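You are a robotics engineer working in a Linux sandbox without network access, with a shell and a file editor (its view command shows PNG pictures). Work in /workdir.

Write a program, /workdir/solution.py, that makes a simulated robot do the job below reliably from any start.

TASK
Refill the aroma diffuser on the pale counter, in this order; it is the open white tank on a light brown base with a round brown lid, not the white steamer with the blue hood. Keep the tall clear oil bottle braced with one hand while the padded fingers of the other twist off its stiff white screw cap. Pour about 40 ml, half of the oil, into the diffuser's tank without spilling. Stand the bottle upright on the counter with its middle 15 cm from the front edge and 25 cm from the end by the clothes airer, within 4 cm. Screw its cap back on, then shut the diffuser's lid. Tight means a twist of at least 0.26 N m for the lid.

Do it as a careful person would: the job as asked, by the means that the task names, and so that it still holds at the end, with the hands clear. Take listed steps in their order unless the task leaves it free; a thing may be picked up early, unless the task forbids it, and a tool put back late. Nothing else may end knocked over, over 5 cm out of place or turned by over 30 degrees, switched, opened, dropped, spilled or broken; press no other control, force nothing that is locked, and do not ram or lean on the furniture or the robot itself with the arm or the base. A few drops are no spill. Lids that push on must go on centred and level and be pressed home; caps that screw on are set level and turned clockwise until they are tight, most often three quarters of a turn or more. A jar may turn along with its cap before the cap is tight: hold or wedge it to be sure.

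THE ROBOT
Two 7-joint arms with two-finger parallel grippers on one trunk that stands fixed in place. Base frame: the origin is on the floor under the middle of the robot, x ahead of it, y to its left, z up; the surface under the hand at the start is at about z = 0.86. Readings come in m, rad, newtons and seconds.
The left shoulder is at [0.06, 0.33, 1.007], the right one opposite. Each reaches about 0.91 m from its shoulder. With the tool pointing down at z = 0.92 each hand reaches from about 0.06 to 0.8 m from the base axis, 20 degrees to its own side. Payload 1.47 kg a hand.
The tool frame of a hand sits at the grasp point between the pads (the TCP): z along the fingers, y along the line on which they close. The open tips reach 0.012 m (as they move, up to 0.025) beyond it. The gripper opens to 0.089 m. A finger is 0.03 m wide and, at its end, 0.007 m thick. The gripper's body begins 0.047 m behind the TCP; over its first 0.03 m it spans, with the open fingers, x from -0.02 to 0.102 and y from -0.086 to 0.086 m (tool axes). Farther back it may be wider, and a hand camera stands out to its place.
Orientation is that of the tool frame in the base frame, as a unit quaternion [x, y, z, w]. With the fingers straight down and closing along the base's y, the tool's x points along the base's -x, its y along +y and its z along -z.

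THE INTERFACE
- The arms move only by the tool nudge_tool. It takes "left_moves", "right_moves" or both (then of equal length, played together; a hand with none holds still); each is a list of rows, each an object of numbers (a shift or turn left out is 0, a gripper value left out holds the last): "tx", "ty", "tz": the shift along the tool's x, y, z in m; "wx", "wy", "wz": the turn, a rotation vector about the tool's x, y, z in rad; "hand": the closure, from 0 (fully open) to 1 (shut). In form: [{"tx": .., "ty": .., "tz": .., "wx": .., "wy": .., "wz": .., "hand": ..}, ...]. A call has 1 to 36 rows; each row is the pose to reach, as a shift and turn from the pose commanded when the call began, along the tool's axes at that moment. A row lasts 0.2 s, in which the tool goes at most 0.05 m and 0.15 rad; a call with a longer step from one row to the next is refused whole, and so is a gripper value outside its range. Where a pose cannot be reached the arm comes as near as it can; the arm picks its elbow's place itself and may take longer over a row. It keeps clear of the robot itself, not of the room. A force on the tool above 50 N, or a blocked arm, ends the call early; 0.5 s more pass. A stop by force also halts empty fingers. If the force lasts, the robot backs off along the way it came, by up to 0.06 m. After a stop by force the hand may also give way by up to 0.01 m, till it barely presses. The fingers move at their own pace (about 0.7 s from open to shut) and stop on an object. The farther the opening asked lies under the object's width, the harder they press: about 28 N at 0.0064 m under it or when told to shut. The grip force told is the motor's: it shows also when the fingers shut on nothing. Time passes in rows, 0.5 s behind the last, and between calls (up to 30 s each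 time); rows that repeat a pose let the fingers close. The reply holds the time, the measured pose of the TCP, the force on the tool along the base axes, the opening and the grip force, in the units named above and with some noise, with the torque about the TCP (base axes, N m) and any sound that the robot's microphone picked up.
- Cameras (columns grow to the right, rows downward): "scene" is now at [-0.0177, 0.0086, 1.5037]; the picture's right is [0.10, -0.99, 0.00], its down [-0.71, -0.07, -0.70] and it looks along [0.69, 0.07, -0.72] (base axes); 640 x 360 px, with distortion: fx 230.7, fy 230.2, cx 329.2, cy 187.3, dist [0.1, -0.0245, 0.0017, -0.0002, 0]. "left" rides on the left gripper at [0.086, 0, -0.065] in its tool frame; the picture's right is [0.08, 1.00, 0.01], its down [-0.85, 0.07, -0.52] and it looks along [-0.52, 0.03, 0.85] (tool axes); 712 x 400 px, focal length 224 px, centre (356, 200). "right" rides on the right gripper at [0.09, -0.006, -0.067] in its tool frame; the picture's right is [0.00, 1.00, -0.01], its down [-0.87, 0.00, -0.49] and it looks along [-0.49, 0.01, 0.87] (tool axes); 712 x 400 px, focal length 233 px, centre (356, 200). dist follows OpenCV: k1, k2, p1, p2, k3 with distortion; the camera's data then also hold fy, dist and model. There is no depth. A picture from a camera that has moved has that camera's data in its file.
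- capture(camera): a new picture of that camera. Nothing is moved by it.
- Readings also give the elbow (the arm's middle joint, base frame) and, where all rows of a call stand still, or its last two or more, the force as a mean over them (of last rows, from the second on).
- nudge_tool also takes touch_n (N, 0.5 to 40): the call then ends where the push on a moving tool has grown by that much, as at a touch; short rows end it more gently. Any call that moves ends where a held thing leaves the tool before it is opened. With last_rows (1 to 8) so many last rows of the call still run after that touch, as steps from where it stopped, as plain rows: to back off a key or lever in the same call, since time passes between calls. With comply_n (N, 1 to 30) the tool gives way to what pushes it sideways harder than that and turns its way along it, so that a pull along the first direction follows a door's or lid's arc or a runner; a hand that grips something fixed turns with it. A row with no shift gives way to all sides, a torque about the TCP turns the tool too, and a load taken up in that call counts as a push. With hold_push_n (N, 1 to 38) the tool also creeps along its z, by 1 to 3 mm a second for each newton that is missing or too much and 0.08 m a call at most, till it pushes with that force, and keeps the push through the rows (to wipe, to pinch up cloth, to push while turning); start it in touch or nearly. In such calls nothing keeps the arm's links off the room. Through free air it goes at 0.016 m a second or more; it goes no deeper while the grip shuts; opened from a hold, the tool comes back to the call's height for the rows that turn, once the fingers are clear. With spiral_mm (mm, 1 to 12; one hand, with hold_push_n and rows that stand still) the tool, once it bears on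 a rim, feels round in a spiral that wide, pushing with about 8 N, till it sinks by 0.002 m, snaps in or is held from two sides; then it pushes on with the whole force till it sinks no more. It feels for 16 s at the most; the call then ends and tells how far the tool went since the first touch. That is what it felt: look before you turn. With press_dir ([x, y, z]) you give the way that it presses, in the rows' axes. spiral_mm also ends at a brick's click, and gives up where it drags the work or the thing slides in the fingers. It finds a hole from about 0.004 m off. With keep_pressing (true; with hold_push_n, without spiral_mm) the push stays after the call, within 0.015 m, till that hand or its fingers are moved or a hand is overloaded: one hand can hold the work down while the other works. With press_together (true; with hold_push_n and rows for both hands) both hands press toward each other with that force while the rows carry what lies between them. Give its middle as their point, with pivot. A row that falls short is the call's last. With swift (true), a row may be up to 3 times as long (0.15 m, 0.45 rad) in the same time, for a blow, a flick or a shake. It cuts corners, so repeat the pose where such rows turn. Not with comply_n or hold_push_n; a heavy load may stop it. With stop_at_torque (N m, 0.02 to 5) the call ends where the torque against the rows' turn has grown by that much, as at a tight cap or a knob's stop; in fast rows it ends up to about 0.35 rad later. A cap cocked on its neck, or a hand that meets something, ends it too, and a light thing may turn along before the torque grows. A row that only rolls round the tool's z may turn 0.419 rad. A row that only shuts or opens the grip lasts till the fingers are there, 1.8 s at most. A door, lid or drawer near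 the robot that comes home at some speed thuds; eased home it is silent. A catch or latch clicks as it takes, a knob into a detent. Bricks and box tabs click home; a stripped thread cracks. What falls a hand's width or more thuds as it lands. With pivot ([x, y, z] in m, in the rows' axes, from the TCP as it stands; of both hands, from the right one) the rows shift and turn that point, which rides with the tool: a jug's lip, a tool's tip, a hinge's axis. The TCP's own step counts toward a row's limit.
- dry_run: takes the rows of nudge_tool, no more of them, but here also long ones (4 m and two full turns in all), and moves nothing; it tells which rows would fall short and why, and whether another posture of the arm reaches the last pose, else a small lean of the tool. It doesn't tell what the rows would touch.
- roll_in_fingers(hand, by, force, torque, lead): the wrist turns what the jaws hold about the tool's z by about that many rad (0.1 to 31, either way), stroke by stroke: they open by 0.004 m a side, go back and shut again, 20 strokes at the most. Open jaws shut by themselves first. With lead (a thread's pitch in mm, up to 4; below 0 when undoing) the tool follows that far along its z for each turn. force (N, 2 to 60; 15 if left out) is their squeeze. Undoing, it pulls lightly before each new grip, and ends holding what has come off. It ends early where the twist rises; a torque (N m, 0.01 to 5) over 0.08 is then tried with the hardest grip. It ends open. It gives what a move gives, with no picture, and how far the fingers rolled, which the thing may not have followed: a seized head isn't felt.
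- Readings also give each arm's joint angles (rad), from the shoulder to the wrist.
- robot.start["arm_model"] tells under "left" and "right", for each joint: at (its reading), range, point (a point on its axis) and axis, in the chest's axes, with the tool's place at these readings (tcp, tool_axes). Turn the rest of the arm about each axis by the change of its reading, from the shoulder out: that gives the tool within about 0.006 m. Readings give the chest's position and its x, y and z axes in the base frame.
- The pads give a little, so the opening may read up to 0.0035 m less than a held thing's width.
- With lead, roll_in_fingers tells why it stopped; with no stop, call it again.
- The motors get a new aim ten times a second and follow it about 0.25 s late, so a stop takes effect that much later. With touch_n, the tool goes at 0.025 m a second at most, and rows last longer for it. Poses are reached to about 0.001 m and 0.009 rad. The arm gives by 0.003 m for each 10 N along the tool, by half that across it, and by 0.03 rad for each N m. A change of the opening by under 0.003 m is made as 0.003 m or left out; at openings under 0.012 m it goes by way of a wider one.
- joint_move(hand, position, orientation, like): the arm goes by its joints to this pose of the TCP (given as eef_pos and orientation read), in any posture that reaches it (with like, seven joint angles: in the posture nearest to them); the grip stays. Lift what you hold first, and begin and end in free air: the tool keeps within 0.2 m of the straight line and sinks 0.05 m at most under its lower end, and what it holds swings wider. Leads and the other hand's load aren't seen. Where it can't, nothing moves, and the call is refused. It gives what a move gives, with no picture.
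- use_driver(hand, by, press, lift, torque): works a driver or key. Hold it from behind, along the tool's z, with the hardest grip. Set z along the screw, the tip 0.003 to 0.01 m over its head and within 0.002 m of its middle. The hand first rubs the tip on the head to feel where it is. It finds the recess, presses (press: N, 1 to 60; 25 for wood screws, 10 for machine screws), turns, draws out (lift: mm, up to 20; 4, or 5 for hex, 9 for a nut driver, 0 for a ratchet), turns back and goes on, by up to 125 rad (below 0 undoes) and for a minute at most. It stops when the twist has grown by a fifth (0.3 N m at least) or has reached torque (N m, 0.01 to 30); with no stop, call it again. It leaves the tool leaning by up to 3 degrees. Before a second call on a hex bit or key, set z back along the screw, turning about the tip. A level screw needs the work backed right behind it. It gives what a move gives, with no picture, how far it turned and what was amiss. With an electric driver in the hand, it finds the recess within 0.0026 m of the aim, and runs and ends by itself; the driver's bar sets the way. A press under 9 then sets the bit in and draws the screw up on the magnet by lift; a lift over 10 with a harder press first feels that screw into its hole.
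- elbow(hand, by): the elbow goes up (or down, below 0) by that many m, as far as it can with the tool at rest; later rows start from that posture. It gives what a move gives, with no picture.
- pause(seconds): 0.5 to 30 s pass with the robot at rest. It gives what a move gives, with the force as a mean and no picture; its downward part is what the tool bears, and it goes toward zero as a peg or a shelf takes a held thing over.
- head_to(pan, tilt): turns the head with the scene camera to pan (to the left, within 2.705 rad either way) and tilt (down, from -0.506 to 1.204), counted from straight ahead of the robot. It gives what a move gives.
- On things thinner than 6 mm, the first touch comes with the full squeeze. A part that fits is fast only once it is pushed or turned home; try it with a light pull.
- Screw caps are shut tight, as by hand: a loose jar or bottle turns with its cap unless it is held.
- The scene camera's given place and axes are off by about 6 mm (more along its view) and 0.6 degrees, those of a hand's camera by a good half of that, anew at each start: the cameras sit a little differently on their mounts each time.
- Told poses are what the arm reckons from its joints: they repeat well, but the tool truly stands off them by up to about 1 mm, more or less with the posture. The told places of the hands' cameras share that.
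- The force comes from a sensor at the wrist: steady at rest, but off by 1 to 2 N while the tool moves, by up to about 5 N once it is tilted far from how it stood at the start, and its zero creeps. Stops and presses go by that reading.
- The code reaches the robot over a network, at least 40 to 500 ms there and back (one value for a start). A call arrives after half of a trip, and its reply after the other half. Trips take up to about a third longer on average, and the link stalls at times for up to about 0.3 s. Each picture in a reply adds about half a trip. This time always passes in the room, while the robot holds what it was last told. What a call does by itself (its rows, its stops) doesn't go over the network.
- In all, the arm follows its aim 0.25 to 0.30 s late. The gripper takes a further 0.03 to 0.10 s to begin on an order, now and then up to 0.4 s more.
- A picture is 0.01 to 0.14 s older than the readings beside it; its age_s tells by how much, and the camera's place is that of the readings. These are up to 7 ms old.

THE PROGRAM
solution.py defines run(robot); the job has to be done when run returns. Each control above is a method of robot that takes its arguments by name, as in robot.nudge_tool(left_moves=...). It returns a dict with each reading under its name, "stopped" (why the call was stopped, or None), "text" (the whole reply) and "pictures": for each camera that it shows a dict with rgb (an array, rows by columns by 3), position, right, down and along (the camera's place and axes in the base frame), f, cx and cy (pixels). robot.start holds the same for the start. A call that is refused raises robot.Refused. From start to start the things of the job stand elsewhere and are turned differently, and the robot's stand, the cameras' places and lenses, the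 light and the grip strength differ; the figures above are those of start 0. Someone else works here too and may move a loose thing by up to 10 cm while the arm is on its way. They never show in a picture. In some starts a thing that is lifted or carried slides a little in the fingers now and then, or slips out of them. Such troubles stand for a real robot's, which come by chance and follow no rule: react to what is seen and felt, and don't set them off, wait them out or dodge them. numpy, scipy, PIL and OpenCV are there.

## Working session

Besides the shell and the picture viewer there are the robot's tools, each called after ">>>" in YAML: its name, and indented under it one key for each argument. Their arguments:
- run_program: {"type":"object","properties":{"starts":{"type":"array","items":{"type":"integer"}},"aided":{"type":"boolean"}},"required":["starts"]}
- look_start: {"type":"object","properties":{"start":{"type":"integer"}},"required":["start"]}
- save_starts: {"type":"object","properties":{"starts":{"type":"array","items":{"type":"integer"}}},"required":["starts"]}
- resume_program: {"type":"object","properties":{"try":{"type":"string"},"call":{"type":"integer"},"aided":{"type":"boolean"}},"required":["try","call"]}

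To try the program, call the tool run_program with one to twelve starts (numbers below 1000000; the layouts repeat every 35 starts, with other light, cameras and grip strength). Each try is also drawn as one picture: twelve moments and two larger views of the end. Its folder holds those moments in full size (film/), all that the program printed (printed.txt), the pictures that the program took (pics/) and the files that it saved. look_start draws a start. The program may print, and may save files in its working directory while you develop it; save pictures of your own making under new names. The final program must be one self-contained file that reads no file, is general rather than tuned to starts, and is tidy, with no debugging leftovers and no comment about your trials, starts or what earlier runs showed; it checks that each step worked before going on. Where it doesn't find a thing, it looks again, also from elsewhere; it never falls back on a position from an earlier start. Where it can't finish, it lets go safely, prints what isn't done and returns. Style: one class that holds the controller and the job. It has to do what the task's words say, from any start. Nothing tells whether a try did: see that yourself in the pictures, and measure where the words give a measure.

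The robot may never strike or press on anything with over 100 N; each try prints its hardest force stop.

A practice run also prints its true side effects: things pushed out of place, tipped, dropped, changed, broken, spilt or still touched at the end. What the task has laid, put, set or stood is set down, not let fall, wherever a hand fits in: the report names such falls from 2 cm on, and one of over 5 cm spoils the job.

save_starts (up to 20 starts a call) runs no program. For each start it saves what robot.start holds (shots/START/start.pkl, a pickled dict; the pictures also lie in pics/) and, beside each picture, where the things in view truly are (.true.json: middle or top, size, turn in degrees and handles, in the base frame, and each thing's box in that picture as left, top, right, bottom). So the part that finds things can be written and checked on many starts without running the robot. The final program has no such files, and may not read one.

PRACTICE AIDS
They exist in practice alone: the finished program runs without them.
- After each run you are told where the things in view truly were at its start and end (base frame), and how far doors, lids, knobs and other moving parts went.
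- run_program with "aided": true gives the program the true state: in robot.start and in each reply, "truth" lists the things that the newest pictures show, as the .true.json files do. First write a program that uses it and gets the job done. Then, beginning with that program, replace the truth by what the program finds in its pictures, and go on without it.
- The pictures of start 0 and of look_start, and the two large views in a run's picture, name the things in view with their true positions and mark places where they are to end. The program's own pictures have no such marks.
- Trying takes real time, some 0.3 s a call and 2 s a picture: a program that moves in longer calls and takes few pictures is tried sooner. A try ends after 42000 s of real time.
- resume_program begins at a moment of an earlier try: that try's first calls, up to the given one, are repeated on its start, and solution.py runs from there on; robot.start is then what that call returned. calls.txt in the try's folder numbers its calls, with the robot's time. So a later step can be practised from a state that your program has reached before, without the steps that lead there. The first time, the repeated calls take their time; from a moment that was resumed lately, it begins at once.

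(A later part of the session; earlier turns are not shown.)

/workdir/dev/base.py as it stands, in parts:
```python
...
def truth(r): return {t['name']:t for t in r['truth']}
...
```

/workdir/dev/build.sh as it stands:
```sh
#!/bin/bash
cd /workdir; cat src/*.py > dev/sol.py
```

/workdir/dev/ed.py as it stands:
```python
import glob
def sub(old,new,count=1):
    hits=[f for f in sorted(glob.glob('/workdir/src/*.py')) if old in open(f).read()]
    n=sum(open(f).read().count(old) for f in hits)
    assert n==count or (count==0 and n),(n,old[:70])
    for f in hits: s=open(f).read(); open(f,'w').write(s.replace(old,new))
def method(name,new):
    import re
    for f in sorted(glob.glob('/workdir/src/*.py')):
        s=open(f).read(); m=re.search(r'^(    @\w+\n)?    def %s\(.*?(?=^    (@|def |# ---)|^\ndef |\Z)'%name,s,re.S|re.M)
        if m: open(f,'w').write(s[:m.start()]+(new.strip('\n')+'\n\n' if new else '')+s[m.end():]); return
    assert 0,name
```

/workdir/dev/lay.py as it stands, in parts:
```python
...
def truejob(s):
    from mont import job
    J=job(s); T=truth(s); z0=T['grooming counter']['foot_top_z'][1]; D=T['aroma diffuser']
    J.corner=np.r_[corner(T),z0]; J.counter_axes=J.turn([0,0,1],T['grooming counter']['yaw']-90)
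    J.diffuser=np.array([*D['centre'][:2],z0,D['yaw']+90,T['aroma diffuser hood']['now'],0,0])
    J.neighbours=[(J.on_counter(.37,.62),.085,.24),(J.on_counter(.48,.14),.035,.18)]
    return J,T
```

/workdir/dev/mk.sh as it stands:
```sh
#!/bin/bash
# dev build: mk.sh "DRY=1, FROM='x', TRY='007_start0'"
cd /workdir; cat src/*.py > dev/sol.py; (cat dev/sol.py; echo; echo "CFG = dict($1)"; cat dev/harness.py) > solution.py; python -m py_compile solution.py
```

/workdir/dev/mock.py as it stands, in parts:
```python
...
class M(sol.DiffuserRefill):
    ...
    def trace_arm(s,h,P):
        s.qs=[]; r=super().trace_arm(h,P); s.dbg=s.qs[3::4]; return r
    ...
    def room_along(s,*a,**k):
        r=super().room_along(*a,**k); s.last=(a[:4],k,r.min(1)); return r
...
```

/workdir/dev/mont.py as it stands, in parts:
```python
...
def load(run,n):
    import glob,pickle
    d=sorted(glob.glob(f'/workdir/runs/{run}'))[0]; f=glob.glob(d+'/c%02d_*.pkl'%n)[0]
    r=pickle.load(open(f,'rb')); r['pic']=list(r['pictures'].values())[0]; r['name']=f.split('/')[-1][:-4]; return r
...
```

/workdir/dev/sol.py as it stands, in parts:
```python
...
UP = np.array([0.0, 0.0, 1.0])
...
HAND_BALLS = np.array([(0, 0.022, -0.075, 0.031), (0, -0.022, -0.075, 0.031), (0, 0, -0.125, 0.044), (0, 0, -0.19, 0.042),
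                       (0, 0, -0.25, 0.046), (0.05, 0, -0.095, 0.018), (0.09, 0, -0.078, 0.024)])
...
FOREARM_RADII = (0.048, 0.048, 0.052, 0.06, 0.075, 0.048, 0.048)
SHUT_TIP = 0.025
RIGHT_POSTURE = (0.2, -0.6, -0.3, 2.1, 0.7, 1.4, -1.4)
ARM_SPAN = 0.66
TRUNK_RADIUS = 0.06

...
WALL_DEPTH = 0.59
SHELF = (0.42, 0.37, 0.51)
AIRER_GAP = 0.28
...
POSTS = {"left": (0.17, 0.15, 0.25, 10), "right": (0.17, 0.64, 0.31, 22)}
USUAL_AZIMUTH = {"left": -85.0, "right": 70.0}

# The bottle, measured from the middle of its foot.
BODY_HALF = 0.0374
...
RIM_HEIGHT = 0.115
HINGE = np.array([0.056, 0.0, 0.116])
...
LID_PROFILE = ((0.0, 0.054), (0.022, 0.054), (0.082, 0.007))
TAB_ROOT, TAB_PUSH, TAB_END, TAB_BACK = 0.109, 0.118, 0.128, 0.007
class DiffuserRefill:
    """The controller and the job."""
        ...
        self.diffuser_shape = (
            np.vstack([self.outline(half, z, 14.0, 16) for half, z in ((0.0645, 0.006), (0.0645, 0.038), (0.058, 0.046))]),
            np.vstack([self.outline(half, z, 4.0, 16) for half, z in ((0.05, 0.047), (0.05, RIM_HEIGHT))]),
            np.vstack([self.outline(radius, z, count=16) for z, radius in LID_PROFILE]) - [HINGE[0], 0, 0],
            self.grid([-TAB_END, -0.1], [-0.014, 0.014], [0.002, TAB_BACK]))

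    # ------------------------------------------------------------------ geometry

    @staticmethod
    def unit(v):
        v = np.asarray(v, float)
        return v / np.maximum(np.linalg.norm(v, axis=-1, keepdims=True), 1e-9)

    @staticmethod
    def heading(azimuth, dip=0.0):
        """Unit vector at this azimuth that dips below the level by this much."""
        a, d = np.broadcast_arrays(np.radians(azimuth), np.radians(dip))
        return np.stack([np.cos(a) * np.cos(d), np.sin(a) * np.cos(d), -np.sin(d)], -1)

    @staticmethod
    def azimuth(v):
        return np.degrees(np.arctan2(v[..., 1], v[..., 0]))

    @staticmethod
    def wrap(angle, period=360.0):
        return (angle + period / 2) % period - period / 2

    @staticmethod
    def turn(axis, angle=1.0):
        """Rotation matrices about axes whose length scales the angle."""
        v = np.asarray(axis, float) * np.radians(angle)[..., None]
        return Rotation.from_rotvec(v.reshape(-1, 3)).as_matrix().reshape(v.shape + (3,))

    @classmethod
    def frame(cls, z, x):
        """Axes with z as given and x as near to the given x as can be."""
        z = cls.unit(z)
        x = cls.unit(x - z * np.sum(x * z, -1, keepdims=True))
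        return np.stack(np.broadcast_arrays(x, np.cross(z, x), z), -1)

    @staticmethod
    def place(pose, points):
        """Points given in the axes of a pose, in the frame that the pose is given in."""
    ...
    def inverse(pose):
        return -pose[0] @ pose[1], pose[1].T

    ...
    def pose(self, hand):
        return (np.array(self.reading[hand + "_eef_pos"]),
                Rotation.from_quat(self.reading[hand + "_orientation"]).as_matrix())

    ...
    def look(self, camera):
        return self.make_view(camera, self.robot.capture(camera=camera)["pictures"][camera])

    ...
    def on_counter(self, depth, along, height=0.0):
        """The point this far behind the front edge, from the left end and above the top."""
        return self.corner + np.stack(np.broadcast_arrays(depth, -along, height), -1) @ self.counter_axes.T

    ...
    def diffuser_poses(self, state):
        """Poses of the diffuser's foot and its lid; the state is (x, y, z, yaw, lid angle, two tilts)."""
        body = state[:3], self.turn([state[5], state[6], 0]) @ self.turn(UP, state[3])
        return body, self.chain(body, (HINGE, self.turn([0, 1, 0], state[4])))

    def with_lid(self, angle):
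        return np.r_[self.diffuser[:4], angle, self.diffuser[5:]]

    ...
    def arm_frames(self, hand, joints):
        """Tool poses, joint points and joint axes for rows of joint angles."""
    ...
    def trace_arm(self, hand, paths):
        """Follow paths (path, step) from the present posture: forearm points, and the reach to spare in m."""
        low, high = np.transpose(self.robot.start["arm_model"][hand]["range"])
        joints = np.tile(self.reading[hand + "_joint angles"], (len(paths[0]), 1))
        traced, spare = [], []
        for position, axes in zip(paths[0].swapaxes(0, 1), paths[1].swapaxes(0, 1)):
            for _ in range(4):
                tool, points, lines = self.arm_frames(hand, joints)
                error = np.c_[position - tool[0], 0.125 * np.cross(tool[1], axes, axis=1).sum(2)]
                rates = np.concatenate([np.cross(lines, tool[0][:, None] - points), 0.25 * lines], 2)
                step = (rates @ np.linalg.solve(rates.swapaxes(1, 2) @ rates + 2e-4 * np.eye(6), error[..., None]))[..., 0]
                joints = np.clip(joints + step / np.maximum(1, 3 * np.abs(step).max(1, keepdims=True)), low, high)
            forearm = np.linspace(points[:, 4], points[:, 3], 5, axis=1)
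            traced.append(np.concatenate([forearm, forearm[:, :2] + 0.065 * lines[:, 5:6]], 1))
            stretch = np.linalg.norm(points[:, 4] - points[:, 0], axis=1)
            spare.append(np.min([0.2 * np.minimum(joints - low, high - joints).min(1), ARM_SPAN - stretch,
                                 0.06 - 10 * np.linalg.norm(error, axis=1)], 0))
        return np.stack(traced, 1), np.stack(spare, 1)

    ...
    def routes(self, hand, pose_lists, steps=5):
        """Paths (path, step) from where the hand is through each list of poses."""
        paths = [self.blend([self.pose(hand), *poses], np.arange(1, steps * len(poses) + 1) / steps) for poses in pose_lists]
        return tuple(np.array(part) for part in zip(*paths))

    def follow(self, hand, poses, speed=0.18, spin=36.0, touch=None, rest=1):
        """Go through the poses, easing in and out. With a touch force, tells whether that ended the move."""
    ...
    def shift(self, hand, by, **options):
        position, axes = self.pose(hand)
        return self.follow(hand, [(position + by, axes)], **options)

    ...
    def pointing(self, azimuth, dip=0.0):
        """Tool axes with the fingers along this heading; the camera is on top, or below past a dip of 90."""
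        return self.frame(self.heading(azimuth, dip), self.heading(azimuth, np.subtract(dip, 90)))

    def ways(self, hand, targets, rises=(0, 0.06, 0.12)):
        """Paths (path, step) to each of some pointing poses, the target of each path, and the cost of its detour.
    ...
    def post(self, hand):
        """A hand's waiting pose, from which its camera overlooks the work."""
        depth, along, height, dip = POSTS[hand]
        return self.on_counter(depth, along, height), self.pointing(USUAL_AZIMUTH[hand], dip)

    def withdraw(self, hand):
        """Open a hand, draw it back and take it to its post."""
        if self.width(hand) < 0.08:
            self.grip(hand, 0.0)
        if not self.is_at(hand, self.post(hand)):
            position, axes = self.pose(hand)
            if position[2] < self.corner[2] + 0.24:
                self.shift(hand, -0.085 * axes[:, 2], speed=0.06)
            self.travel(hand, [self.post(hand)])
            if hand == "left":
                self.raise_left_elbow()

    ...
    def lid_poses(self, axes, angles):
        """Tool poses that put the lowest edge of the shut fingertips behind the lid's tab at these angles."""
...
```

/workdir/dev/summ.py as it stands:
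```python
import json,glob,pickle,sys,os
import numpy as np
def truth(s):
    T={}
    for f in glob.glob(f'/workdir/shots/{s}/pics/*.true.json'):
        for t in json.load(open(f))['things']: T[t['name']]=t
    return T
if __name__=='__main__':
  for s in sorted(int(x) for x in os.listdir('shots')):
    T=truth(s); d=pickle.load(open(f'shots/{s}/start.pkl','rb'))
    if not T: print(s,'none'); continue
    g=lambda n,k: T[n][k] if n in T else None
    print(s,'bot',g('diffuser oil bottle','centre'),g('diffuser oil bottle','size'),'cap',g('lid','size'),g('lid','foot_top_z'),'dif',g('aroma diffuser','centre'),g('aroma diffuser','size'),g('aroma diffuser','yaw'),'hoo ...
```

```bash
cd /workdir/dev; ./build.sh >/dev/null 2>&1; cat mock.py | head -90; cat > t21.py <<'E'
from rj import *
d='/workdir/runs/015_start17/'
J=sol.DiffuserRefill(types.SimpleNamespace(start=pickle.load(open(d+'start.pkl','rb'))))
st,n=pickle.load(open(d+'state_shut_lid.pkl','rb')); J.__dict__.update(st); print(n,J.pose('right'),J.reading['right_joint angles'])
print(J.robot.start['arm_model']['right']['range'])
paths,choice,detour=J.ways('right',[J.post('right')])
room=J.room_along('right',paths,sol.OPEN_HAND_BALLS,J.neighbours)
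print((room*1e3).round())
print((J.trace_arm('right',paths)[1]*1e3).round())
E
python t21.py
```

```text
# kinematic mock: checks planning/motion logic with true places, no pictures
from mont import *; from lay import *; import time,sol,traceback
from scipy.spatial.transform import Rotation as Rot
np.set_printoptions(precision=2,suppress=True,linewidth=200); UP=np.array([0,0,1.])
class Bot:
    class Refused(Exception): pass
    def __init__(s,st): s.start=st; s.r={k:v for k,v in st.items() if k!='pictures'}; s.t=0; s.worst={}
    def nudge_tool(s,touch_n=None,**kw):
        (k,rows),=kw.items(); h=k.split('_')[0]; J=s.J; assert len(rows)<=36
        A=np.array([[r.get(c,0) for c in('tx','ty','tz','wx','wy','wz')] for r in rows]); R=Rot.from_rotvec(np.vstack([[0,0,0],A[:,3:]]))
        assert np.linalg.norm(np.diff(np.vstack([[0,0,0],A[:,:3]]),axis=0),axis=1).max()<=.05 and (R[:-1].inv()*R[1:]).magnitude().max()<=(.15 if np.abs(A[:,:5]).max()>0 else .419)
        P=J.chain(J.pose(h),(A[:,:3],R[1:].as_matrix())); fa,sp=J.trace_arm(h,(P[0][None],P[1][None])); q=J.dbg[-1]
        room=J.rate_paths(h,(P[0][None],P[1][None]),J.loaded_balls()[np.r_[:13,14:19]] if h=='left' and J.held is not None else sol.HAND_BALLS,s.nb)[0]
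        who=[f.name for f in traceback.extract_stack() if f.filename.endswith('sol.py')][1]
        s.worst[who]=min(s.worst.get(who,99),int(room*1e3))
        if room<-.002 and os.environ.get('V'): print('   ',who,h,int(room*1e3),J.why())
        (p,Rm),_,_=J.arm_frames(h,q); s.r=dict(s.r); s.r.update({h+'_eef_pos':p[0],h+'_orientation':Rot.from_matrix(Rm[0]).as_quat(),h+'_joint angles':q[0],'stopped':None})
        if 'hand' in rows[-1]: s.r[h+'_grip_width']=max(.089*(1-rows[-1]['hand']),.066 if h=='left' else .037)
        if touch_n and touch_n<=5 and who!='shut_lid': s.r['stopped']='the force on the tool changed'
        s.t+=.2*len(rows)+.7; return s.r
    def elbow(s,hand,by):
        J=s.J; lo,hi=np.transpose(s.start['arm_model'][hand]['range']); P=J.pose(hand); P=(P[0][None,None],P[1][None,None])
        for _ in range(40):
            q=np.array(s.r[hand+'_joint angles'])[None]; tool,pt,ln=J.arm_frames(hand,q)
            n=np.linalg.svd(np.concatenate([np.cross(ln,tool[0][:,None]-pt),ln],2)[0].T)[2][-1]; g=np.cross(ln[0,:3],pt[0,3]-pt[0,:3])[:,2]@n[:3]
            q2=q[0]+n*np.clip(g*10,-.1,.1)
            if np.min([q2-lo,hi-q2])<.05: break
            s.r=J.reading=dict(s.r,**{hand+'_joint angles':q2}); J.trace_arm(hand,P); s.r[hand+'_joint angles']=J.dbg[-1][0]
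        s.t+=2; return s.r
    def roll_in_fingers(s,**k): s.t+=30; return {**s.r,'stopped':'come off, rose to the torque','fingers rolled':4}
    def pause(s,seconds): s.t+=seconds; return s.r
class M(sol.DiffuserRefill):
    def look(s,c): return None
    def arm_frames(s,h,q): s.qs.append(q); return super().arm_frames(h,q)
    def trace_arm(s,h,P):
        s.qs=[]; r=super().trace_arm(h,P); s.dbg=s.qs[3::4]; return r
    def gauge_oil(s,v): return None
    def diffuser_seems_moved(s): return False
    def inspect_lid(s):
        super().inspect_lid(); s.n=getattr(s,'n',0)+1; return s.n>1
    def check_bottle_place(s): pass
    def attempt(s,step): step()
    def room_along(s,*a,**k):
        r=super().room_along(*a,**k); s.last=(a[:4],k,r.min(1)); return r
    def rate_paths(s,*a,**k):
        r=super().rate_paths(*a,**k); s.last=(a,k,r)
        if os.environ.get('V') and len(r)>1 and r.max()<.01 and 'plan_pour' not in [f.name for f in traceback.extract_stack()]: print('  plan',a[0],len(r),int(r.max()*1e3),s.why())
        return r
    def why(s):
        (h,P,balls,things),k,r=s.last; i=r.argmax(); P=(P[0][i:i+1],P[1][i:i+1]); fa,sp=s.trace_arm(h,P); f=k.get('first',0)
        c=np.concatenate([P[0][:,:,None]+balls[:,:3]@P[1].swapaxes(2,3),fa],2)[0,f:]; d=s.room_distance(c,things,k.get('lid',True))-np.r_[balls[:,3],.048,.048,.052,.06,.075,.048,.048]
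        if sp[0,f:].min()<d.min(): j=sp[0,f:].argmin(); return 'spare',int(j),len(c),s.dbg[f:][j][0]
        j,b=np.unravel_index(d.argmin(),d.shape); return 'ball',int(b if b<len(balls) else b-len(balls)+100),int(j),(c[j,b]-s.corner)@s.counter_axes,s.dbg[f:][j][0]
    def survey(s):
        for h in('right','left'): s.follow(h,[s.post(h)])
        s.raise_left_elbow()
    def find_diffuser(s,*a,**k): return 0
    def find_bottle(s,*a,**k): return s.bot
    def fit_held(s,v,g): return g,1
    def plan_pour(s):
        r=super().plan_pour(); s.log.append(('pour',int(r[1]*1e3),(r[0][0]*[1,1,1e3,1e3,1e3,1e2,1e2,1e2]).round().astype(int).tolist())); return r
    def plan_lid(s):
        r=super().plan_lid(); s.log.append((r[1],int(r[0]*1e3),int(s.wrap(s.azimuth(r[2][-1][1][:,1])+90-s.diffuser[3])),int(np.degrees(np.arcsin(-r[2][-1][1][2,2]))))); return r
    def grip(s,h,c):
        if h=='right' and s.held is None and len(s.neighbours)==2:
            if c: s.g=s.pose(h)
            else: p,R=s.pose(h); d=(p-s.g[0])*[1,1,0]; a=s.azimuth(R[:,0])-s.azimuth(s.g[1][:,0]); s.bot=(s.bot[0]+d,s.bot[1]+a); s.log.append(('reset',(d[:2]*100).round().tolist(),int(s.wrap(a))))
        return super().grip(h,c)
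if __name__=='__main__':
  for n in [int(a) for a in sys.argv[1:]] or range(35):
    if not truth(n): continue
    K,T=truejob(n); b=Bot(K.robot.start); J=b.J=M(b); J.log=[]; b.nb=list(K.neighbours)
    for k in('corner','counter_axes','diffuser','neighbours'): setattr(J,k,getattr(K,k))
    J.bot=np.array(T['diffuser oil bottle']['centre'])-[0,0,.1065],T['diffuser oil bottle']['yaw']
    try: J.run()
    except RuntimeError as e: J.log.append(str(e))
    print(n,int(b.t),list(b.worst.values()),str(J.log).replace(' ',''))
84 (array([0.414, 0.149, 1.149]), array([[ 0.689,  0.724, -0.005],
       [ 0.724, -0.689,  0.007],
       [ 0.001, -0.008, -1.   ]])) [0.906, 0.789, 0.131, 0.328, -0.094, 2.023, 0.147]
[[-3.05433, 3.05433], [-2.02458, 2.05949], [-3.05433, 3.05433], [-0.05236, 3.15905], [-3.05433, 3.05433], [-1.65806, 3.10669], [-3.05433, 3.05433]]
[[-1290. -2544. -2886. -2901. -2929. -2894. -2838. -2772. -2709. -2660. -2630. -2623.]
 [ -875. -1585. -1383. -1806. -1985. -2097. -2172. -2222. -2256. -2606. -2704. -2601.]
 [ -627. -1901. -2420. -2765. -2871. -2896. -2890. -2861. -2825. -2773. -2691. -2630.]
 [ -168.  -295.    20.  -191.  -711. -1069. -1346. -1514. -1620. -2486. -2742. -2609.]
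 [    2.  -525.  -871. -2253. -2703. -2787. -2859. -2877. -2874. -2888. -2757. -2638.]
 [   19.    11.  -211.  -145.   -57.    11.    12.     8.   -79. -2150. -2806. -2617.]
 [-1126. -1929. -1667.  -886.    20.  -151.  -315. -1361. -1869. -2109. -2305. -2414.]
 [ -875. -1585. -1383. -1709. -1938. -2075. -2470. -2225.  -250.   -84.   -58.  -411.]
 [ -411.  -810.   -73.    12.  -247.  -690. -1093. -1328. -2004. -2258. -2337. -2407.]
 [ -168.  -295.    20.  -186.  -724. -1106. -1939. -2441.  -918.  -684.  -363.  -535.]
 [   13.    17.  -144.  -379.  -804. -1264. -1679. -1987. -2123. -2438. -2390. -2389.]
 [   19.    11.  -211.  -169.   -34.    11. -1291. -2429. -1690. -1810. -2102. -2440.]]
[[-1290. -2544. -2886. -2901. -2929. -2894. -2838. -2772. -2709. -2660. -2630. -2623.]
 [ -875. -1585. -1383. -1806. -1985. -2097. -2172. -2222. -2256. -2606. -2704. -2601.]
 [ -627. -1901. -2420. -2765. -2871. -2896. -2890. -2861. -2825. -2773. -2691. -2630.]
 [ -168.  -295.    20.  -191.  -711. -1069. -1346. -1514. -1620. -2486. -2742. -2609.]
 [    2.  -525.  -871. -2253. -2703. -2787. -2859. -2877. -2874. -2888. -2757. -2638.]
 [   19.    11.  -211.  -145.   -57.    11.    12.     8.   -79. -2150. -2806. -2617.]
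 [-1126. -1929. -1667.  -886.    20.  -151.  -315. -1361. -1869. -2109. -2305. -2414.]
 [ -875. -1585. -1383. -1709. -1938. -2075. -2470. -2225.  -250.   -84.   -58.  -411.]
 [ -411.  -810.   -73.    12.  -247.  -690. -1093. -1328. -2004. -2258. -2337. -2407.]
 [ -168.  -295.    20.  -186.  -724. -1106. -1939. -2441.  -918.  -684.  -363.  -535.]
 [   13.    17.  -144.  -379.  -804. -1264. -1679. -1987. -2123. -2438. -2390. -2389.]
 [   19.    11.  -211.  -169.   -34.    11. -1291. -2429. -1690. -1810. -2102. -2440.]]
```

```bash
cd /workdir/dev; cat lay.py | head -30; cat > t22.py <<'E'
from rj import *; from lay import *
K,T=truejob(17)
q=np.tile(K.reading['right_joint angles'],(16,1)); q[:,3]=np.linspace(0,1.5,16)
_,pt,_=K.arm_frames('right',q); print(np.c_[q[:,3],np.linalg.norm(pt[:,4]-pt[:,0],axis=1)].T)
for n in list(range(37))+[38,70,73]:
    if not truth(n): continue
    K,T=truejob(n); g=K.on_counter(*sol.GOAL)
    out=[]
    for rise in (0,.045,.06,.085):
        for az in (140,50,-40,230):
            P=(g+(sol.CAP_GRIP_HEIGHT+rise)*UP,K.pointing(az,90))
            fa,sp=K.trace_arm('right',K.routes('right',[[P]],12)); 
            out.append(sp[0,-1])
    print(n,g,(np.reshape(out,(4,4))*1e3).round()[:,:2].ravel())
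E
python t22.py
```

```text
from summ import *
def corner(T):
    c=T['grooming counter']; a=np.radians(c['yaw']); u=np.array([np.cos(a),np.sin(a)]); v=np.array([u[1],-u[0]])
    return np.array(c['centre'][:2])+1.4*u-0.31*v
if __name__=='__main__':
  names={}
  for s in range(35):
    T=truth(s)
    if not T: continue
    D=T['aroma diffuser']; d=np.array(D['centre'][:2]); b=np.array(T['diffuser oil bottle']['centre'][:2])
    print(s,d,'L %.2f R %.2f'%(np.linalg.norm(d-[.06,.33]),np.linalg.norm(d-[.06,-.33])),'H %d'%((D['yaw']+90+180)%360-180),'bot',b,'R %.2f'%np.linalg.norm(b-[.06,-.33]),'%d'%((T['diffuser oil bottle']['yaw']+125)%90-125),'sep %.2f'%np.linalg.norm(b-d))
    a=np.radians(T['grooming counter']['yaw']-90); A=np.array([[np.cos(a),np.sin(a)],[np.sin(a),-np.cos(a)]])
    for n,t in T.items():
        if 'centre' in t and 'size' in t:
            c=A@(np.array(t['centre'][:2])-corner(T))
            if -0.7<c[1]<1.0: names.setdefault(n,[]).append([*c,t['centre'][2]-T['grooming counter']['foot_top_z'][1],*t['size']])
  for n,v in names.items(): v=np.array(v); print(n,len(v),v[:,:3].min(0).round(2),v[:,:3].max(0).round(2),v[0,3:])
def truejob(s):
    from mont import job
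    J=job(s); T=truth(s); z0=T['grooming counter']['foot_top_z'][1]; D=T['aroma diffuser']
    J.corner=np.r_[corner(T),z0]; J.counter_axes=J.turn([0,0,1],T['grooming counter']['yaw']-90)
    J.diffuser=np.array([*D['centre'][:2],z0,D['yaw']+90,T['aroma diffuser hood']['now'],0,0])
    J.neighbours=[(J.on_counter(.37,.62),.085,.24),(J.on_counter(.48,.14),.035,.18)]
    return J,T
[[0.    0.1   0.2   0.3   0.4   0.5   0.6   0.7   0.8   0.9   1.    1.1   1.2   1.3   1.4   1.5  ]
 [0.636 0.642 0.646 0.648 0.649 0.648 0.646 0.642 0.636 0.629 0.62  0.61  0.598 0.585 0.57  0.554]]
0 [0.352 0.068 0.86 ] [60. 60. 60. 60. 60. 60. 60. 60.]
1 [0.39  0.121 0.868] [60. 60. 57. 57. 48. 48. 32. 32.]
2 [0.378 0.171 0.869] [53. 53. 29. 29. 20. 20. 11. 11.]
4 [0.329 0.165 0.862] [60. 60. 57. 57. 48. 48. 33. 33.]
5 [0.39  0.118 0.852] [60. 60. 60. 60. 59. 60. 44. 44.]
6 [0.349 0.092 0.862] [60. 60. 60. 60. 60. 60. 60. 60.]
7 [0.417 0.114 0.858] [60. 60. 54. 54. 45. 45. 30. 30.]
8 [0.379 0.079 0.865] [60. 60. 60. 60. 60. 60. 60. 60.]
9 [0.364 0.159 0.862] [60. 60. 47. 47. 38. 38. 23. 23.]
10 [0.406 0.119 0.857] [60. 60. 57. 57. 48. 48. 33. 33.]
11 [0.337 0.114 0.864] [60. 60. 60. 60. 60. 60. 60. 60.]
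12 [0.375 0.164 0.863] [60. 60. 38. 38. 30. 30. 15. 15.]
13 [0.361 0.055 0.853] [60. 60. 60. 60. 60. 60. 60. 60.]
14 [0.466 0.126 0.852] [ 47.  47.  24.  24.  16.  16. -12. -11.]
15 [0.391 0.138 0.852] [60. 60. 55. 55. 46. 46. 31. 31.]
16 [0.358 0.071 0.858] [60. 60. 60. 60. 60. 60. 60. 60.]
17 [0.421 0.159 0.858] [ 46.  46.  23.  23.  15.  15. -29. -30.]
18 [0.388 0.13  0.869] [60. 60. 52. 52. 42. 43. 27. 27.]
19 [0.374 0.066 0.868] [60. 60. 60. 60. 60. 60. 60. 60.]
20 [0.411 0.03  0.855] [60. 60. 60. 60. 60. 60. 60. 60.]
21 [0.39  0.038 0.863] [60. 60. 60. 60. 60. 60. 60. 60.]
22 [0.337 0.133 0.867] [60. 60. 60. 60. 60. 60. 48. 48.]
24 [0.338 0.125 0.859] [60. 60. 60. 60. 60. 60. 58. 58.]
26 [0.369 0.028 0.87 ] [60. 60. 60. 60. 60. 60. 60. 60.]
27 [0.39  0.032 0.867] [60. 60. 60. 60. 60. 60. 60. 60.]
28 [0.364 0.04  0.86 ] [60. 60. 60. 60. 60. 60. 60. 60.]
29 [0.368 0.069 0.852] [60. 60. 60. 60. 60. 60. 60. 60.]
30 [0.361 0.036 0.863] [60. 60. 60. 60. 60. 60. 60. 60.]
31 [0.387 0.127 0.867] [60. 60. 55. 55. 46. 46. 31. 31.]
32 [0.376 0.099 0.868] [60. 60. 60. 60. 60. 60. 52. 52.]
33 [0.37  0.089 0.858] [60. 60. 60. 60. 60. 60. 60. 60.]
34 [0.394 0.132 0.865] [60. 60. 50. 50. 41. 41. 26. 26.]
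35 [0.352 0.068 0.86 ] [60. 60. 60. 60. 60. 60. 60. 60.]
36 [0.39  0.121 0.868] [60. 60. 57. 57. 48. 48. 32. 32.]
70 [0.352 0.068 0.86 ] [60. 60. 60. 60. 60. 60. 60. 60.]
```

```bash
cd /workdir/dev; cat > x4.py <<'E'
for by in ([0,-.02,0],[0,-.03,-.01],[-.03,-.05,0],[-.03,-.08,0]):
    try: J.shift("right", np.array(by))
    except RuntimeError as e: print(e)
    print(J.pose("right")[0], J.reading["right_joint angles"])
E
./mk.sh "DRY=1,FROM='shut_lid',TRY='015_start17',EXP='x4.py'"; sed -n 80,90p ../runs/015_start17/calls.txt | cut -c1-150; wc -l ../runs/015_start17/calls.txt; tail -n 5 ../runs/015_start17/calls.txt | cut -c1-150
```

```text
80 185.6 s nudge_tool
81 191.2 s nudge_tool
82 219.6 s roll_in_fingers
83 221.3 s nudge_tool
84 224.4 s nudge_tool
85 226.0 s nudge_tool
86 229.0 s nudge_tool
87 231.8 s nudge_tool
88 233.4 s elbow
88 ../runs/015_start17/calls.txt
84 224.4 s nudge_tool
85 226.0 s nudge_tool
86 229.0 s nudge_tool
87 231.8 s nudge_tool
88 233.4 s elbow
```

>>> resume_program:
  try: "015_start17"
  call: 84
  aided: true

```text
start 17: the program ran to its end; ended at 232 s after 4 calls; force stops 0; side effects: scent oil is still touched; picture: runs/016_start17/film.png
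truly, at the start (base frame, m): diffuser oil bottle middle [0.545, -0.036, 0.964], turned -5.0 degrees; aroma diffuser middle [0.708, 0.049, 0.915], turned -108.0 degrees; grooming counter middle [0.621, -0.985, 0.84], turned 92.0 degrees; aroma diffuser hood middle [0.788, 0.023, 1.028], turned to 95.0 degrees (shut 0.0, open 95.0); lid middle [0.545, -0.036, 1.059], turned 13.0 degrees; face steamer hood middle [0.648, -0.203, 1.028], turned to -0.0 degrees (shut 0.0, open 95.0); nail polish bottle middle [0.396, -0.339, 0.894], turned -63.0 degrees; face steamer switch middle [0.58, -0.214, 0.884], slid to 0.0 (shut 0.0, open 0.014)
truly, at the end (base frame, m): diffuser oil bottle middle [0.414, 0.151, 0.964], turned 5.0 degrees; aroma diffuser middle [0.708, 0.049, 0.915], turned -108.0 degrees; grooming counter middle [0.621, -0.985, 0.84], turned 92.0 degrees; aroma diffuser hood middle [0.788, 0.023, 1.028], turned to 95.0 degrees (shut 0.0, open 95.0); lid middle [0.414, 0.151, 1.059], turned 126.0 degrees; comb middle [0.565, 0.249, 0.86], turned -152.0 degrees; aroma diffuser switch middle [0.64, 0.062, 0.884], slid to 0.0 (shut 0.0, open 0.014); face steamer hood middle [0.648, -0.203, 1.028], turned to -0.0 degrees (shut 0.0, open 95.0); hand cream pump bottle middle [0.751, 0.303, 0.929], turned -92.0 degrees; white hand cream pump bottle pump middle [0.745, 0.303, 1.025], slid to -0.0 (shut 0.0, open 0.014); face steamer switch middle [0.58, -0.214, 0.884], slid to 0.0 (shut 0.0, open 0.014); nail polish bottle middle [0.396, -0.339, 0.894], turned -63.0 degrees; face steamer middle [0.648, -0.203, 0.915], turned -88.0 degrees; aroma diffuser cord middle [0.847, 0.069, 0.893]
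truly, parts that move: aroma diffuser hood turns from 0 (shut) to 95 (open) degrees: 95 at the start, 95 to 95 on the way, 95 at the end; face steamer hood turns from 0 (shut) to 95 (open) degrees: -0 at the start, -0 to -0 on the way, -0 at the end; face steamer switch slides from 0 (shut) to 14 (open) mm: 0 at the start, 0 to 0 on the way, 0 at the end; nail lamp timer button slides from 0 (shut) to 3 (open) mm: -0 at the start, -0 to -0 on the way, -0 at the end; white hand cream pump bottle pump slides from 0 (shut) to 14 (open) mm: -0 at the start, -0 to -0 on the way, -0 at the end; aroma diffuser switch slides from 0 (shut) to 14 (open) mm: 0 at the start, 0 to 0 on the way, 0 at the end
[0.414 0.129 1.151] [0.867, 0.527, 0.084, 0.784, -0.037, 1.829, 0.122]
[0.415 0.1   1.141] [0.822, 0.36, 0.08, 1.072, -0.021, 1.709, 0.084]
[0.385 0.049 1.14 ] [0.789, 0.112, 0.077, 1.408, -0.002, 1.618, 0.056]
[ 0.354 -0.03   1.141] [0.74, -0.169, 0.044, 1.724, 0.016, 1.585, -0.026]
calls 88 t 231.6
```

```bash
cd /workdir; sed -n '/== shut_lid/,$p' runs/015_start69/log.txt | grep -v "shot\|joints" | cut -c1-230
```

```text
== shut_lid after call 64 cpu 11
#65 t175.6 shut_lid/inspect_lid/withdraw/grip nudge_tool [2] p[0.398 0.126 1.072] w88.7 F[-0.2 -0.3  0.3]  
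#66 t178.8 shut_lid/inspect_lid/withdraw/shift nudge_tool [11] p[0.398 0.125 1.157] w88.7 F[ 0.4  0.  -0.2]  
#67 t182.5 shut_lid/inspect_lid/withdraw/travel nudge_tool [14] p[ 0.404 -0.258  1.175] w88.7 F[-0.2  0.3  0.4]  
#68 t184.1 shut_lid/inspect_lid/withdraw/grip nudge_tool [2] p[0.398 0.136 0.938] w88.3 F[0.  0.5 0.5]  
#69 t187.2 shut_lid/inspect_lid/withdraw/shift nudge_tool [11] p[0.391 0.22  0.938] w88.3 F[0.4 0.2 0. ]  
#70 t189.9 shut_lid/inspect_lid/withdraw/travel nudge_tool [8] p[0.421 0.232 1.115] w88.3 F[ 0.1  0.2 -0.1]  
#71 t191.1 shut_lid/inspect_lid/withdraw/raise_left_elbow elbow ['left', 0.3] p[0.421 0.232 1.115] w88.3 F[0.1 0.2 0. ]  
#72 t191.1 shut_lid/inspect_lid capture ['scene']   
#73 t191.1 shut_lid/inspect_lid capture ['left']   
#74 t191.1 shut_lid/inspect_lid capture ['right']   
   diffuser [   0.782    0.043    0.864 -159.459   95.411   -0.02    -0.012] err [-1.3, -3.7, -1.7] -1.5 lid 95.0 age 0
   lid plan (np.float64(0.015002276016322667), 'left') [ 0.818 -0.462 -0.342]
#75 t197.7 shut_lid nudge_tool [12] p[0.627 0.041 1.18 ] w88.3 F[0.4 0.4 0.2]  
#76 t197.7 shut_lid capture ['left']   
#77 t197.7 shut_lid capture ['right']   
   diffuser [   0.785    0.047    0.863 -159.271   94.516    0.005   -0.004] err [2.4, -0.4, -2.6] -1.3 lid 95.0 age 0
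#78 t200.9 shut_lid/grip nudge_tool [2] p[0.627 0.041 1.18 ] w0.0 F[0.4 0.3 0.1]  
#79 t202.8 shut_lid nudge_tool [5] p[0.68  0.016 1.143] w0.0 F[0.4 0.4 0.6]  
#80 t209.0 shut_lid nudge_tool [19, 6] p[0.762 0.049 1.115] w0.0 F[0.3 0.2 0.3]  
#81 t214.2 shut_lid nudge_tool [19, 6] p[0.827 0.075 1.057] w0.0 F[0.9 2.3 1.7] stopped in row 15 (left hand): the force on the tool changed by as much as was asked; the commanded pose now lies on the row's line, as far along as t
#82 t218.6 shut_lid nudge_tool [17] p[0.626 0.038 1.177] w0.0 F[ 0.3  0.2 -0.2]  
#83 t222.0 shut_lid nudge_tool [12] p[0.422 0.232 1.115] w0.0 F[0.1 0.6 0.6]  
#84 t223.9 shut_lid/inspect_lid/withdraw/grip nudge_tool [2] p[0.422 0.232 1.115] w88.7 F[0.2 0.4 0.4]  
#85 t223.9 shut_lid/inspect_lid capture ['scene']   
#86 t223.9 shut_lid/inspect_lid capture ['left']   
#87 t223.9 shut_lid/inspect_lid capture ['right']   
   diffuser [   0.781    0.044    0.864 -158.973   15.929   -0.008   -0.007] err [-2.1, -3.1, -1.7] -1.0 lid 20.9 age 0
TROUBLE shut_lid the lid is still open
== shut_lid after call 87 cpu 14
#88 t223.9 shut_lid/inspect_lid capture ['scene']   
#89 t223.9 shut_lid/inspect_lid capture ['left']   
#90 t223.9 shut_lid/inspect_lid capture ['right']   
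   diffuser [   0.781    0.044    0.865 -158.934   15.561   -0.005    0.009] err [-2.1, -2.9, -1.0] -0.9 lid 20.9 age 0
   lid plan (np.float64(0.015155770966415169), 'left') [ 0.822 -0.455 -0.342]
#91 t233.1 shut_lid nudge_tool [14] p[0.758 0.091 1.149] w88.7 F[0.4 0.4 0.4]  
#92 t233.1 shut_lid capture ['left']   
#93 t233.1 shut_lid capture ['right']   
   diffuser [   0.782    0.045    0.864 -160.365   11.991    0.013    0.002] err [-0.7, -2.3, -1.8] -2.4 lid 20.9 age 0
#94 t236.3 shut_lid/grip nudge_tool [2] p[0.758 0.091 1.149] w0.0 F[0.4 0.4 0.4]  
#95 t238.4 shut_lid nudge_tool [6] p[0.815 0.066 1.107] w0.0 F[0.2 0.1 0.3]  
#96 t241.8 shut_lid nudge_tool [14, 6] p[0.822 0.071 1.065] w0.0 F[0.4 1.7 0.6] stopped in row 9 (left hand): the force on the tool changed by as much as was asked; the commanded pose now lies on the row's line, as far along as th
#97 t244.5 shut_lid nudge_tool [9] p[0.758 0.092 1.15 ] w0.0 F[0.5 0.1 0.5]  ['heard: thud']
#98 t248.3 shut_lid nudge_tool [14] p[0.422 0.231 1.114] w0.0 F[0.5 0.4 0.1]  
#99 t250.2 shut_lid/inspect_lid/withdraw/grip nudge_tool [2] p[0.422 0.231 1.114] w88.7 F[0.5 0.5 0.3]  
#100 t250.2 shut_lid/inspect_lid capture ['scene']   
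#101 t250.2 shut_lid/inspect_lid capture ['left']   
#102 t250.2 shut_lid/inspect_lid capture ['right']   
   diffuser [   0.782    0.043    0.864 -159.387   -0.752   -0.004    0.   ] err [-1.1, -4.3, -1.7] -1.4 lid -0.0 age 0
== check_bottle_place after call 102 cpu 17
#103 t250.2 check_bottle_place/find_bottle capture ['left']   
#104 t250.2 check_bottle_place/find_bottle capture ['scene']   
#105 t250.2 check_bottle_place/find_bottle capture ['right']   
   spot [0.396 0.124 0.859] 0.83
   bottle [0.398 0.126 0.862] yaw 8.7 match 0.39 err [-1.0, -1.5, -3.4] 0.7 age 0
```

```bash
cd /workdir/dev; python - <<'E'
from ed import *
sub("""        joints = np.tile(self.reading[hand + "_joint angles"], (len(paths[0]), 1))
        traced, spare = [], []
        for position, axes in zip(paths[0].swapaxes(0, 1), paths[1].swapaxes(0, 1)):
            for _ in range(4):
""","""        joints = np.tile(self.reading[hand + "_joint angles"], (len(paths[0]), 1))
        traced, spare = [], []
        for position, axes in zip(paths[0].swapaxes(0, 1), paths[1].swapaxes(0, 1)):
            joints[:, 3] = np.maximum(joints[:, 3], STRAIGHT_ELBOW)
            for _ in range(4):
""")
sub("ARM_SPAN = 0.66\n","ARM_SPAN, STRAIGHT_ELBOW = 0.66, 0.55\n")
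sub("self.shift(hand, -0.085 * axes[:, 2], speed=0.06)","self.shift(hand, -DRAW_BACK[hand] * axes[:, 2], speed=0.06)")
sub("""USUAL_AZIMUTH = {"left": -85.0, "right": 70.0}
""","""USUAL_AZIMUTH = {"left": -85.0, "right": 70.0}
DRAW_BACK = {"left": 0.085, "right": 0.05}
""")
E
cat > x4.py <<'E'
J.reading = J.robot._r.start
J.diffuser = np.array([0.785,0.047,0.863,-159.271,94.516,0,0])
axes = J.pose("left")[1]
for a in (50,42,36,32,29,26,23,20,17,14,11,8):
    J.follow("left", J.lid_poses(axes,[a]), 0.02, rest=3)
    F = np.array(J.reading["left_wrist_force"]); T=np.array(J.reading["left_ft_torque"])
    J.look("right"); J.look("left")
    print(a, J.pose("left")[0], F, T, J.robot.truth["aroma diffuser hood"]["now"], J.robot.truth["aroma diffuser"]["centre"], J.reading["left_joint angles"])
    if np.linalg.norm(F) > 9: break
E
./mk.sh "DRY=1,FROM='shut_lid',TRY='015_start69',EXP='x4.py'"; python t21.py | sed -n 5,16p
```

```text
[[   53.    60.    60.    60.    60.    60.    60.    60.    60.    60.    60.    60.]
 [   45.    60.    60.    60.    60.    60.    60.    60.    60.    60.    60.    60.]
 [   40.    60.    60.    60.    60.    60.    60.    60.    60.    60.    60.    60.]
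 [   32.    34.    20.    33.    45.    56.    60.    60.    60.    60.    60.    60.]
 [   27.    38.    45.    60.    60.    60.    60.    60.    60.    60.    60.    60.]
 [   19.    11.  -311.  -160.   -55.    11.    18.    25.    31.    58.    60.    60.]
 [   49.    60.    60.    49.    20.  -141.  -405. -1343. -1833. -2087. -2294. -2422.]
 [   45.    60.    60.    51.    50.    50. -1465. -2441. -1461. -1785. -2254. -2433.]
 [   36.    44.    30.    12.  -286.  -751. -1163. -1406. -2094. -2279. -2340. -2400.]
 [   32.    34.    20.    33.    45.    50. -1429. -2442. -1466. -1739. -2198. -2438.]
 [   23.    17.  -143.  -372.  -795. -1263. -1695. -2035. -2233. -2395. -2375. -2409.]
 [   19.    11.  -311.  -257.   -43.    11. -1292. -2430. -1681. -1803. -2103. -2440.]]
```

>>> resume_program:
  try: "015_start69"
  call: 80
  aided: true

```text
start 69: the program ran to its end; ended at 246 s after 30 calls; force stops 0; side effects: diffuser lid is still touched; picture: runs/017_start69/film.png
truly, at the start (base frame, m): diffuser oil bottle middle [0.483, -0.016, 0.972], turned -63.0 degrees; aroma diffuser middle [0.783, 0.047, 0.923], turned 112.0 degrees; grooming counter middle [0.514, -1.023, 0.848], turned 88.0 degrees; aroma diffuser hood middle [0.705, 0.016, 1.036], turned to 95.0 degrees (shut 0.0, open 95.0); lid middle [0.483, -0.016, 1.068], turned 21.0 degrees; face steamer hood middle [0.603, -0.246, 1.036], turned to -0.0 degrees (shut 0.0, open 95.0)
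truly, at the end (base frame, m): diffuser oil bottle middle [0.399, 0.128, 0.972], turned -82.0 degrees; aroma diffuser middle [0.776, 0.044, 0.929], turned 112.0 degrees; grooming counter middle [0.514, -1.023, 0.848], turned 88.0 degrees; aroma diffuser hood middle [0.769, 0.041, 1.01], turned to -0.0 degrees (shut 0.0, open 95.0); aroma diffuser plug middle [0.858, 0.005, 1.035], turned -92.0 degrees; aroma diffuser cord middle [0.769, -0.016, 0.91]; hand cream pump bottle middle [0.747, 0.233, 0.936], turned -138.0 degrees; face steamer hood middle [0.603, -0.246, 1.036], turned to -0.0 degrees (shut 0.0, open 95.0); face steamer switch middle [0.534, -0.251, 0.891], slid to 0.0 (shut 0.0, open 0.014); nail polish bottle middle [0.319, -0.367, 0.901], turned -81.0 degrees; face steamer plug middle [0.848, -0.255, 1.035], turned -92.0 degrees; face steamer middle [0.603, -0.246, 0.923], turned -92.0 degrees; face steamer cord middle [0.784, -0.246, 0.9]; nail tip holder middle [0.429, -0.452, 0.874], turned -108.0 degrees; comb middle [0.533, 0.194, 0.867], turned 111.0 degrees; nail tip holder middle [0.354, -0.467, 0.874], turned -84.0 degrees
truly, parts that move: aroma diffuser hood turns from 0 (shut) to 95 (open) degrees: 95 at the start, -0 to 95 on the way, -0 at the end; face steamer hood turns from 0 (shut) to 95 (open) degrees: -0 at the start, -0 to -0 on the way, -0 at the end; face steamer switch slides from 0 (shut) to 14 (open) mm: 0 at the start, 0 to 0 on the way, 0 at the end; nail lamp timer button slides from 0 (shut) to 3 (open) mm: -0 at the start, -0 to -0 on the way, -0 at the end; white hand cream pump bottle pump slides from 0 (shut) to 14 (open) mm: -0 at the start, -0 to -0 on the way, -0 at the end
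50 [0.786 0.058 1.103] [0.3 0.2 0.8] [0.03 0.02 0.03] 48.2 [0.783, 0.047, 0.923] [0.326, 0.517, 0.15, 1.408, 1.562, 0.03, -1.651]
42 [0.799 0.063 1.091] [0.2 0.1 0.4] [0.03 0.05 0.03] 40.5 [0.783, 0.047, 0.923] [0.312, 0.562, 0.148, 1.365, 1.567, 0.047, -1.669]
36 [0.81  0.067 1.082] [0.  0.1 0.6] [0.05 0.05 0.06] 34.9 [0.783, 0.047, 0.923] [0.304, 0.602, 0.145, 1.326, 1.567, 0.058, -1.677]
32 [0.814 0.068 1.076] [0.1 0.2 0.4] [0.01 0.03 0.01] 31.2 [0.783, 0.047, 0.923] [0.297, 0.625, 0.148, 1.306, 1.581, 0.061, -1.696]
29 [0.818 0.071 1.07 ] [0.3 0.3 0.4] [ 0.03  0.04 -0.01] 27.8 [0.783, 0.047, 0.923] [0.288, 0.641, 0.154, 1.293, 1.602, 0.066, -1.724]
26 [0.822 0.071 1.063] [0.2 0.3 0.5] [0.05 0.05 0.01] 24.8 [0.783, 0.047, 0.923] [0.284, 0.658, 0.157, 1.278, 1.616, 0.066, -1.744]
23 [0.826 0.073 1.059] [1.3 0.7 1.7] [ 0.01  0.16 -0.03] 22.2 [0.783, 0.047, 0.923] [0.284, 0.674, 0.148, 1.267, 1.587, 0.073, -1.716]
20 [0.828 0.076 1.056] [2.2 2.6 5.4] [-0.09  0.36 -0.06] 20.0 [0.783, 0.047, 0.923] [0.276, 0.682, 0.154, 1.257, 1.607, 0.077, -1.735]
17 [0.831 0.077 1.045] [2.5 5.  4.5] [-0.08  0.33 -0.2 ] 1.6 [0.776, 0.044, 0.93] [0.258, 0.705, 0.173, 1.241, 1.682, 0.084, -1.829]
14 [0.834 0.078 1.043] [3.3 6.6 8.9] [-0.23  0.56 -0.28] -0.0 [0.776, 0.044, 0.929] [0.258, 0.716, 0.169, 1.229, 1.674, 0.084, -1.824]
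calls 117 t 244.9
```

```bash
cd /workdir/dev; cat mall.sh; python - <<'E'
from ed import *
method("room_distance",'''
    @staticmethod
    def outside(*gaps):
        """Distance from a solid, given those from its faces."""
        gaps = np.array(gaps)
        return np.linalg.norm(np.maximum(gaps, 0), axis=0) + np.minimum(gaps.max(0), 0)

    def lid_distance(self, points, angle):
        x, y, z = np.moveaxis(self.place(self.inverse(self.diffuser_poses(self.with_lid(angle))[1]), points), -1, 0)
        cone = np.hypot(x + HINGE[0], y) - np.interp(z, *zip(*LID_PROFILE)), -z, z - LID_PROFILE[-1][0]
        tab = np.abs(x + TAB_ROOT) - (TAB_END - TAB_ROOT), np.abs(y) - 0.014, np.abs(z) - TAB_BACK
        return np.minimum(self.outside(*cone), self.outside(*tab))

    def room_distance(self, points, things, lid=True):
        """Distance of points from the furniture, the diffuser and upright things (place, radius, height)."""
        depth, left, height = np.moveaxis((points - self.corner) @ self.counter_axes, -1, 0)
        gaps = [height, WALL_DEPTH - depth, self.outside(SHELF[0] - depth, -left - SHELF[1], SHELF[2] - height),
                self.outside(AIRER_GAP - left, -depth), np.linalg.norm(points[..., :2], axis=-1) - TRUNK_RADIUS]
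        gaps += [self.outside(np.linalg.norm((points - place)[..., :2], axis=-1) - radius, height - top)
                 for place, radius, top in things]
        local = self.place(self.inverse(self.diffuser_poses(self.diffuser)[0]), points)
        gaps += [self.outside(np.linalg.norm(local[..., :2], squareness, -1) - half, local[..., 2] - top)
                 for half, top, squareness in ((0.065, 0.046, 8), (0.051, RIM_HEIGHT, 4))]
        if lid:
            gaps.append(self.lid_distance(points, self.diffuser[4]))
        return np.min(gaps, 0)
''')
sub("""SHUT_TIP = 0.025
""","""SHUT_HAND_BALLS = np.vstack([HAND_BALLS, (0, 0.034, -0.042, 0.019), (0, -0.034, -0.042, 0.019)])
SHUT_TIP = 0.025
""")
E
./build.sh; cat > t23.py <<'E'
from rj import *; from lay import *
J,T=truejob(34)
B=sol.SHUT_HAND_BALLS
def clear(axes,angs=(75,50,25,0)): return [(J.lid_distance(J.place(p,B[:,:3]),a)-B[:,3]).min() for a,p in zip(angs,J.lid_poses(axes,angs))]
print(np.array(clear(J.pointing(-29.5,20),(50,36,29,26,23,20,10,0)))*1e3)
print('   ',np.arange(10,91,10))
for sk in range(-64,65,8):
    print(sk,np.array([min(clear(J.pointing(J.diffuser[3]+90+sk,d))) for d in range(10,91,10)]).__mul__(1e3).round())
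E
python t23.py; cat /tmp/m1 /tmp/m2 | grep -o "^[0-9]* \|('left'.*\|('right'.*" | tr '\n' ' '
```

```text
cd /workdir/dev; ./build.sh; (python mock.py $(seq 0 17) > /tmp/m1 2>&1 & python mock.py $(seq 18 34) > /tmp/m2 2>&1; wait); cat /tmp/m1 /tmp/m2 | grep -v "^Done\|^ *[~^]*$" | cut -c1-170 | tail -40
[ 32.531  14.045   4.258   0.028  -4.198  -8.4   -21.996 -34.526]
    [10 20 30 40 50 60 70 80 90]
-64 [30. 33. 37. 40. 43. 46. 38. 27. 20.]
-56 [30. 33. 37. 41. 44. 46. 41. 32. 25.]
-48 [29. 33. 37. 41. 44. 44. 37. 27. 20.]
-40 [28. 31. 36. 40. 43. 38. 31. 23. 16.]
-32 [27. 30. 35. 39. 37. 33. 26. 18. 12.]
-24 [24. 29. 31. 32. 31. 27. 21. 13.  8.]
-16 [17. 22. 25. 26. 24. 21. 16. 10.  5.]
-8 [ 9. 14. 17. 18. 18. 15. 11.  6.  3.]
0 [ 1.  6. 10. 11. 11.  9.  7.  4.  3.]
8 [-7. -2.  2.  4.  4.  4.  3.  3.  3.]
16 [-16. -10.  -6.  -4.  -2.  -1.   1.   3.   5.]
24 [-25. -19. -14. -11.  -8.  -5.  -0.   5.   8.]
32 [-34. -28. -22. -18. -13.  -7.   0.   8.  12.]
40 [-43. -36. -30. -23. -16.  -7.   2.  11.  16.]
48 [-51. -44. -36. -27. -16.  -5.   5.  15.  20.]
56 [-51. -50. -38. -26. -17.  -7.   5.  18.  25.]
64 [-51. -46. -34. -29. -20.  -7.   6.  20.  30.]
19  20  29  30  32  34  36  37  39  41  43  44  46  48  19  20  29  30  32  34  36  37  39  41  43  44  46  48  20  29  30  32  34  36  37  39  41  43  44  46  48  19  20  29  30  32  34  36  37  39  41  43  44  46  48  
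```

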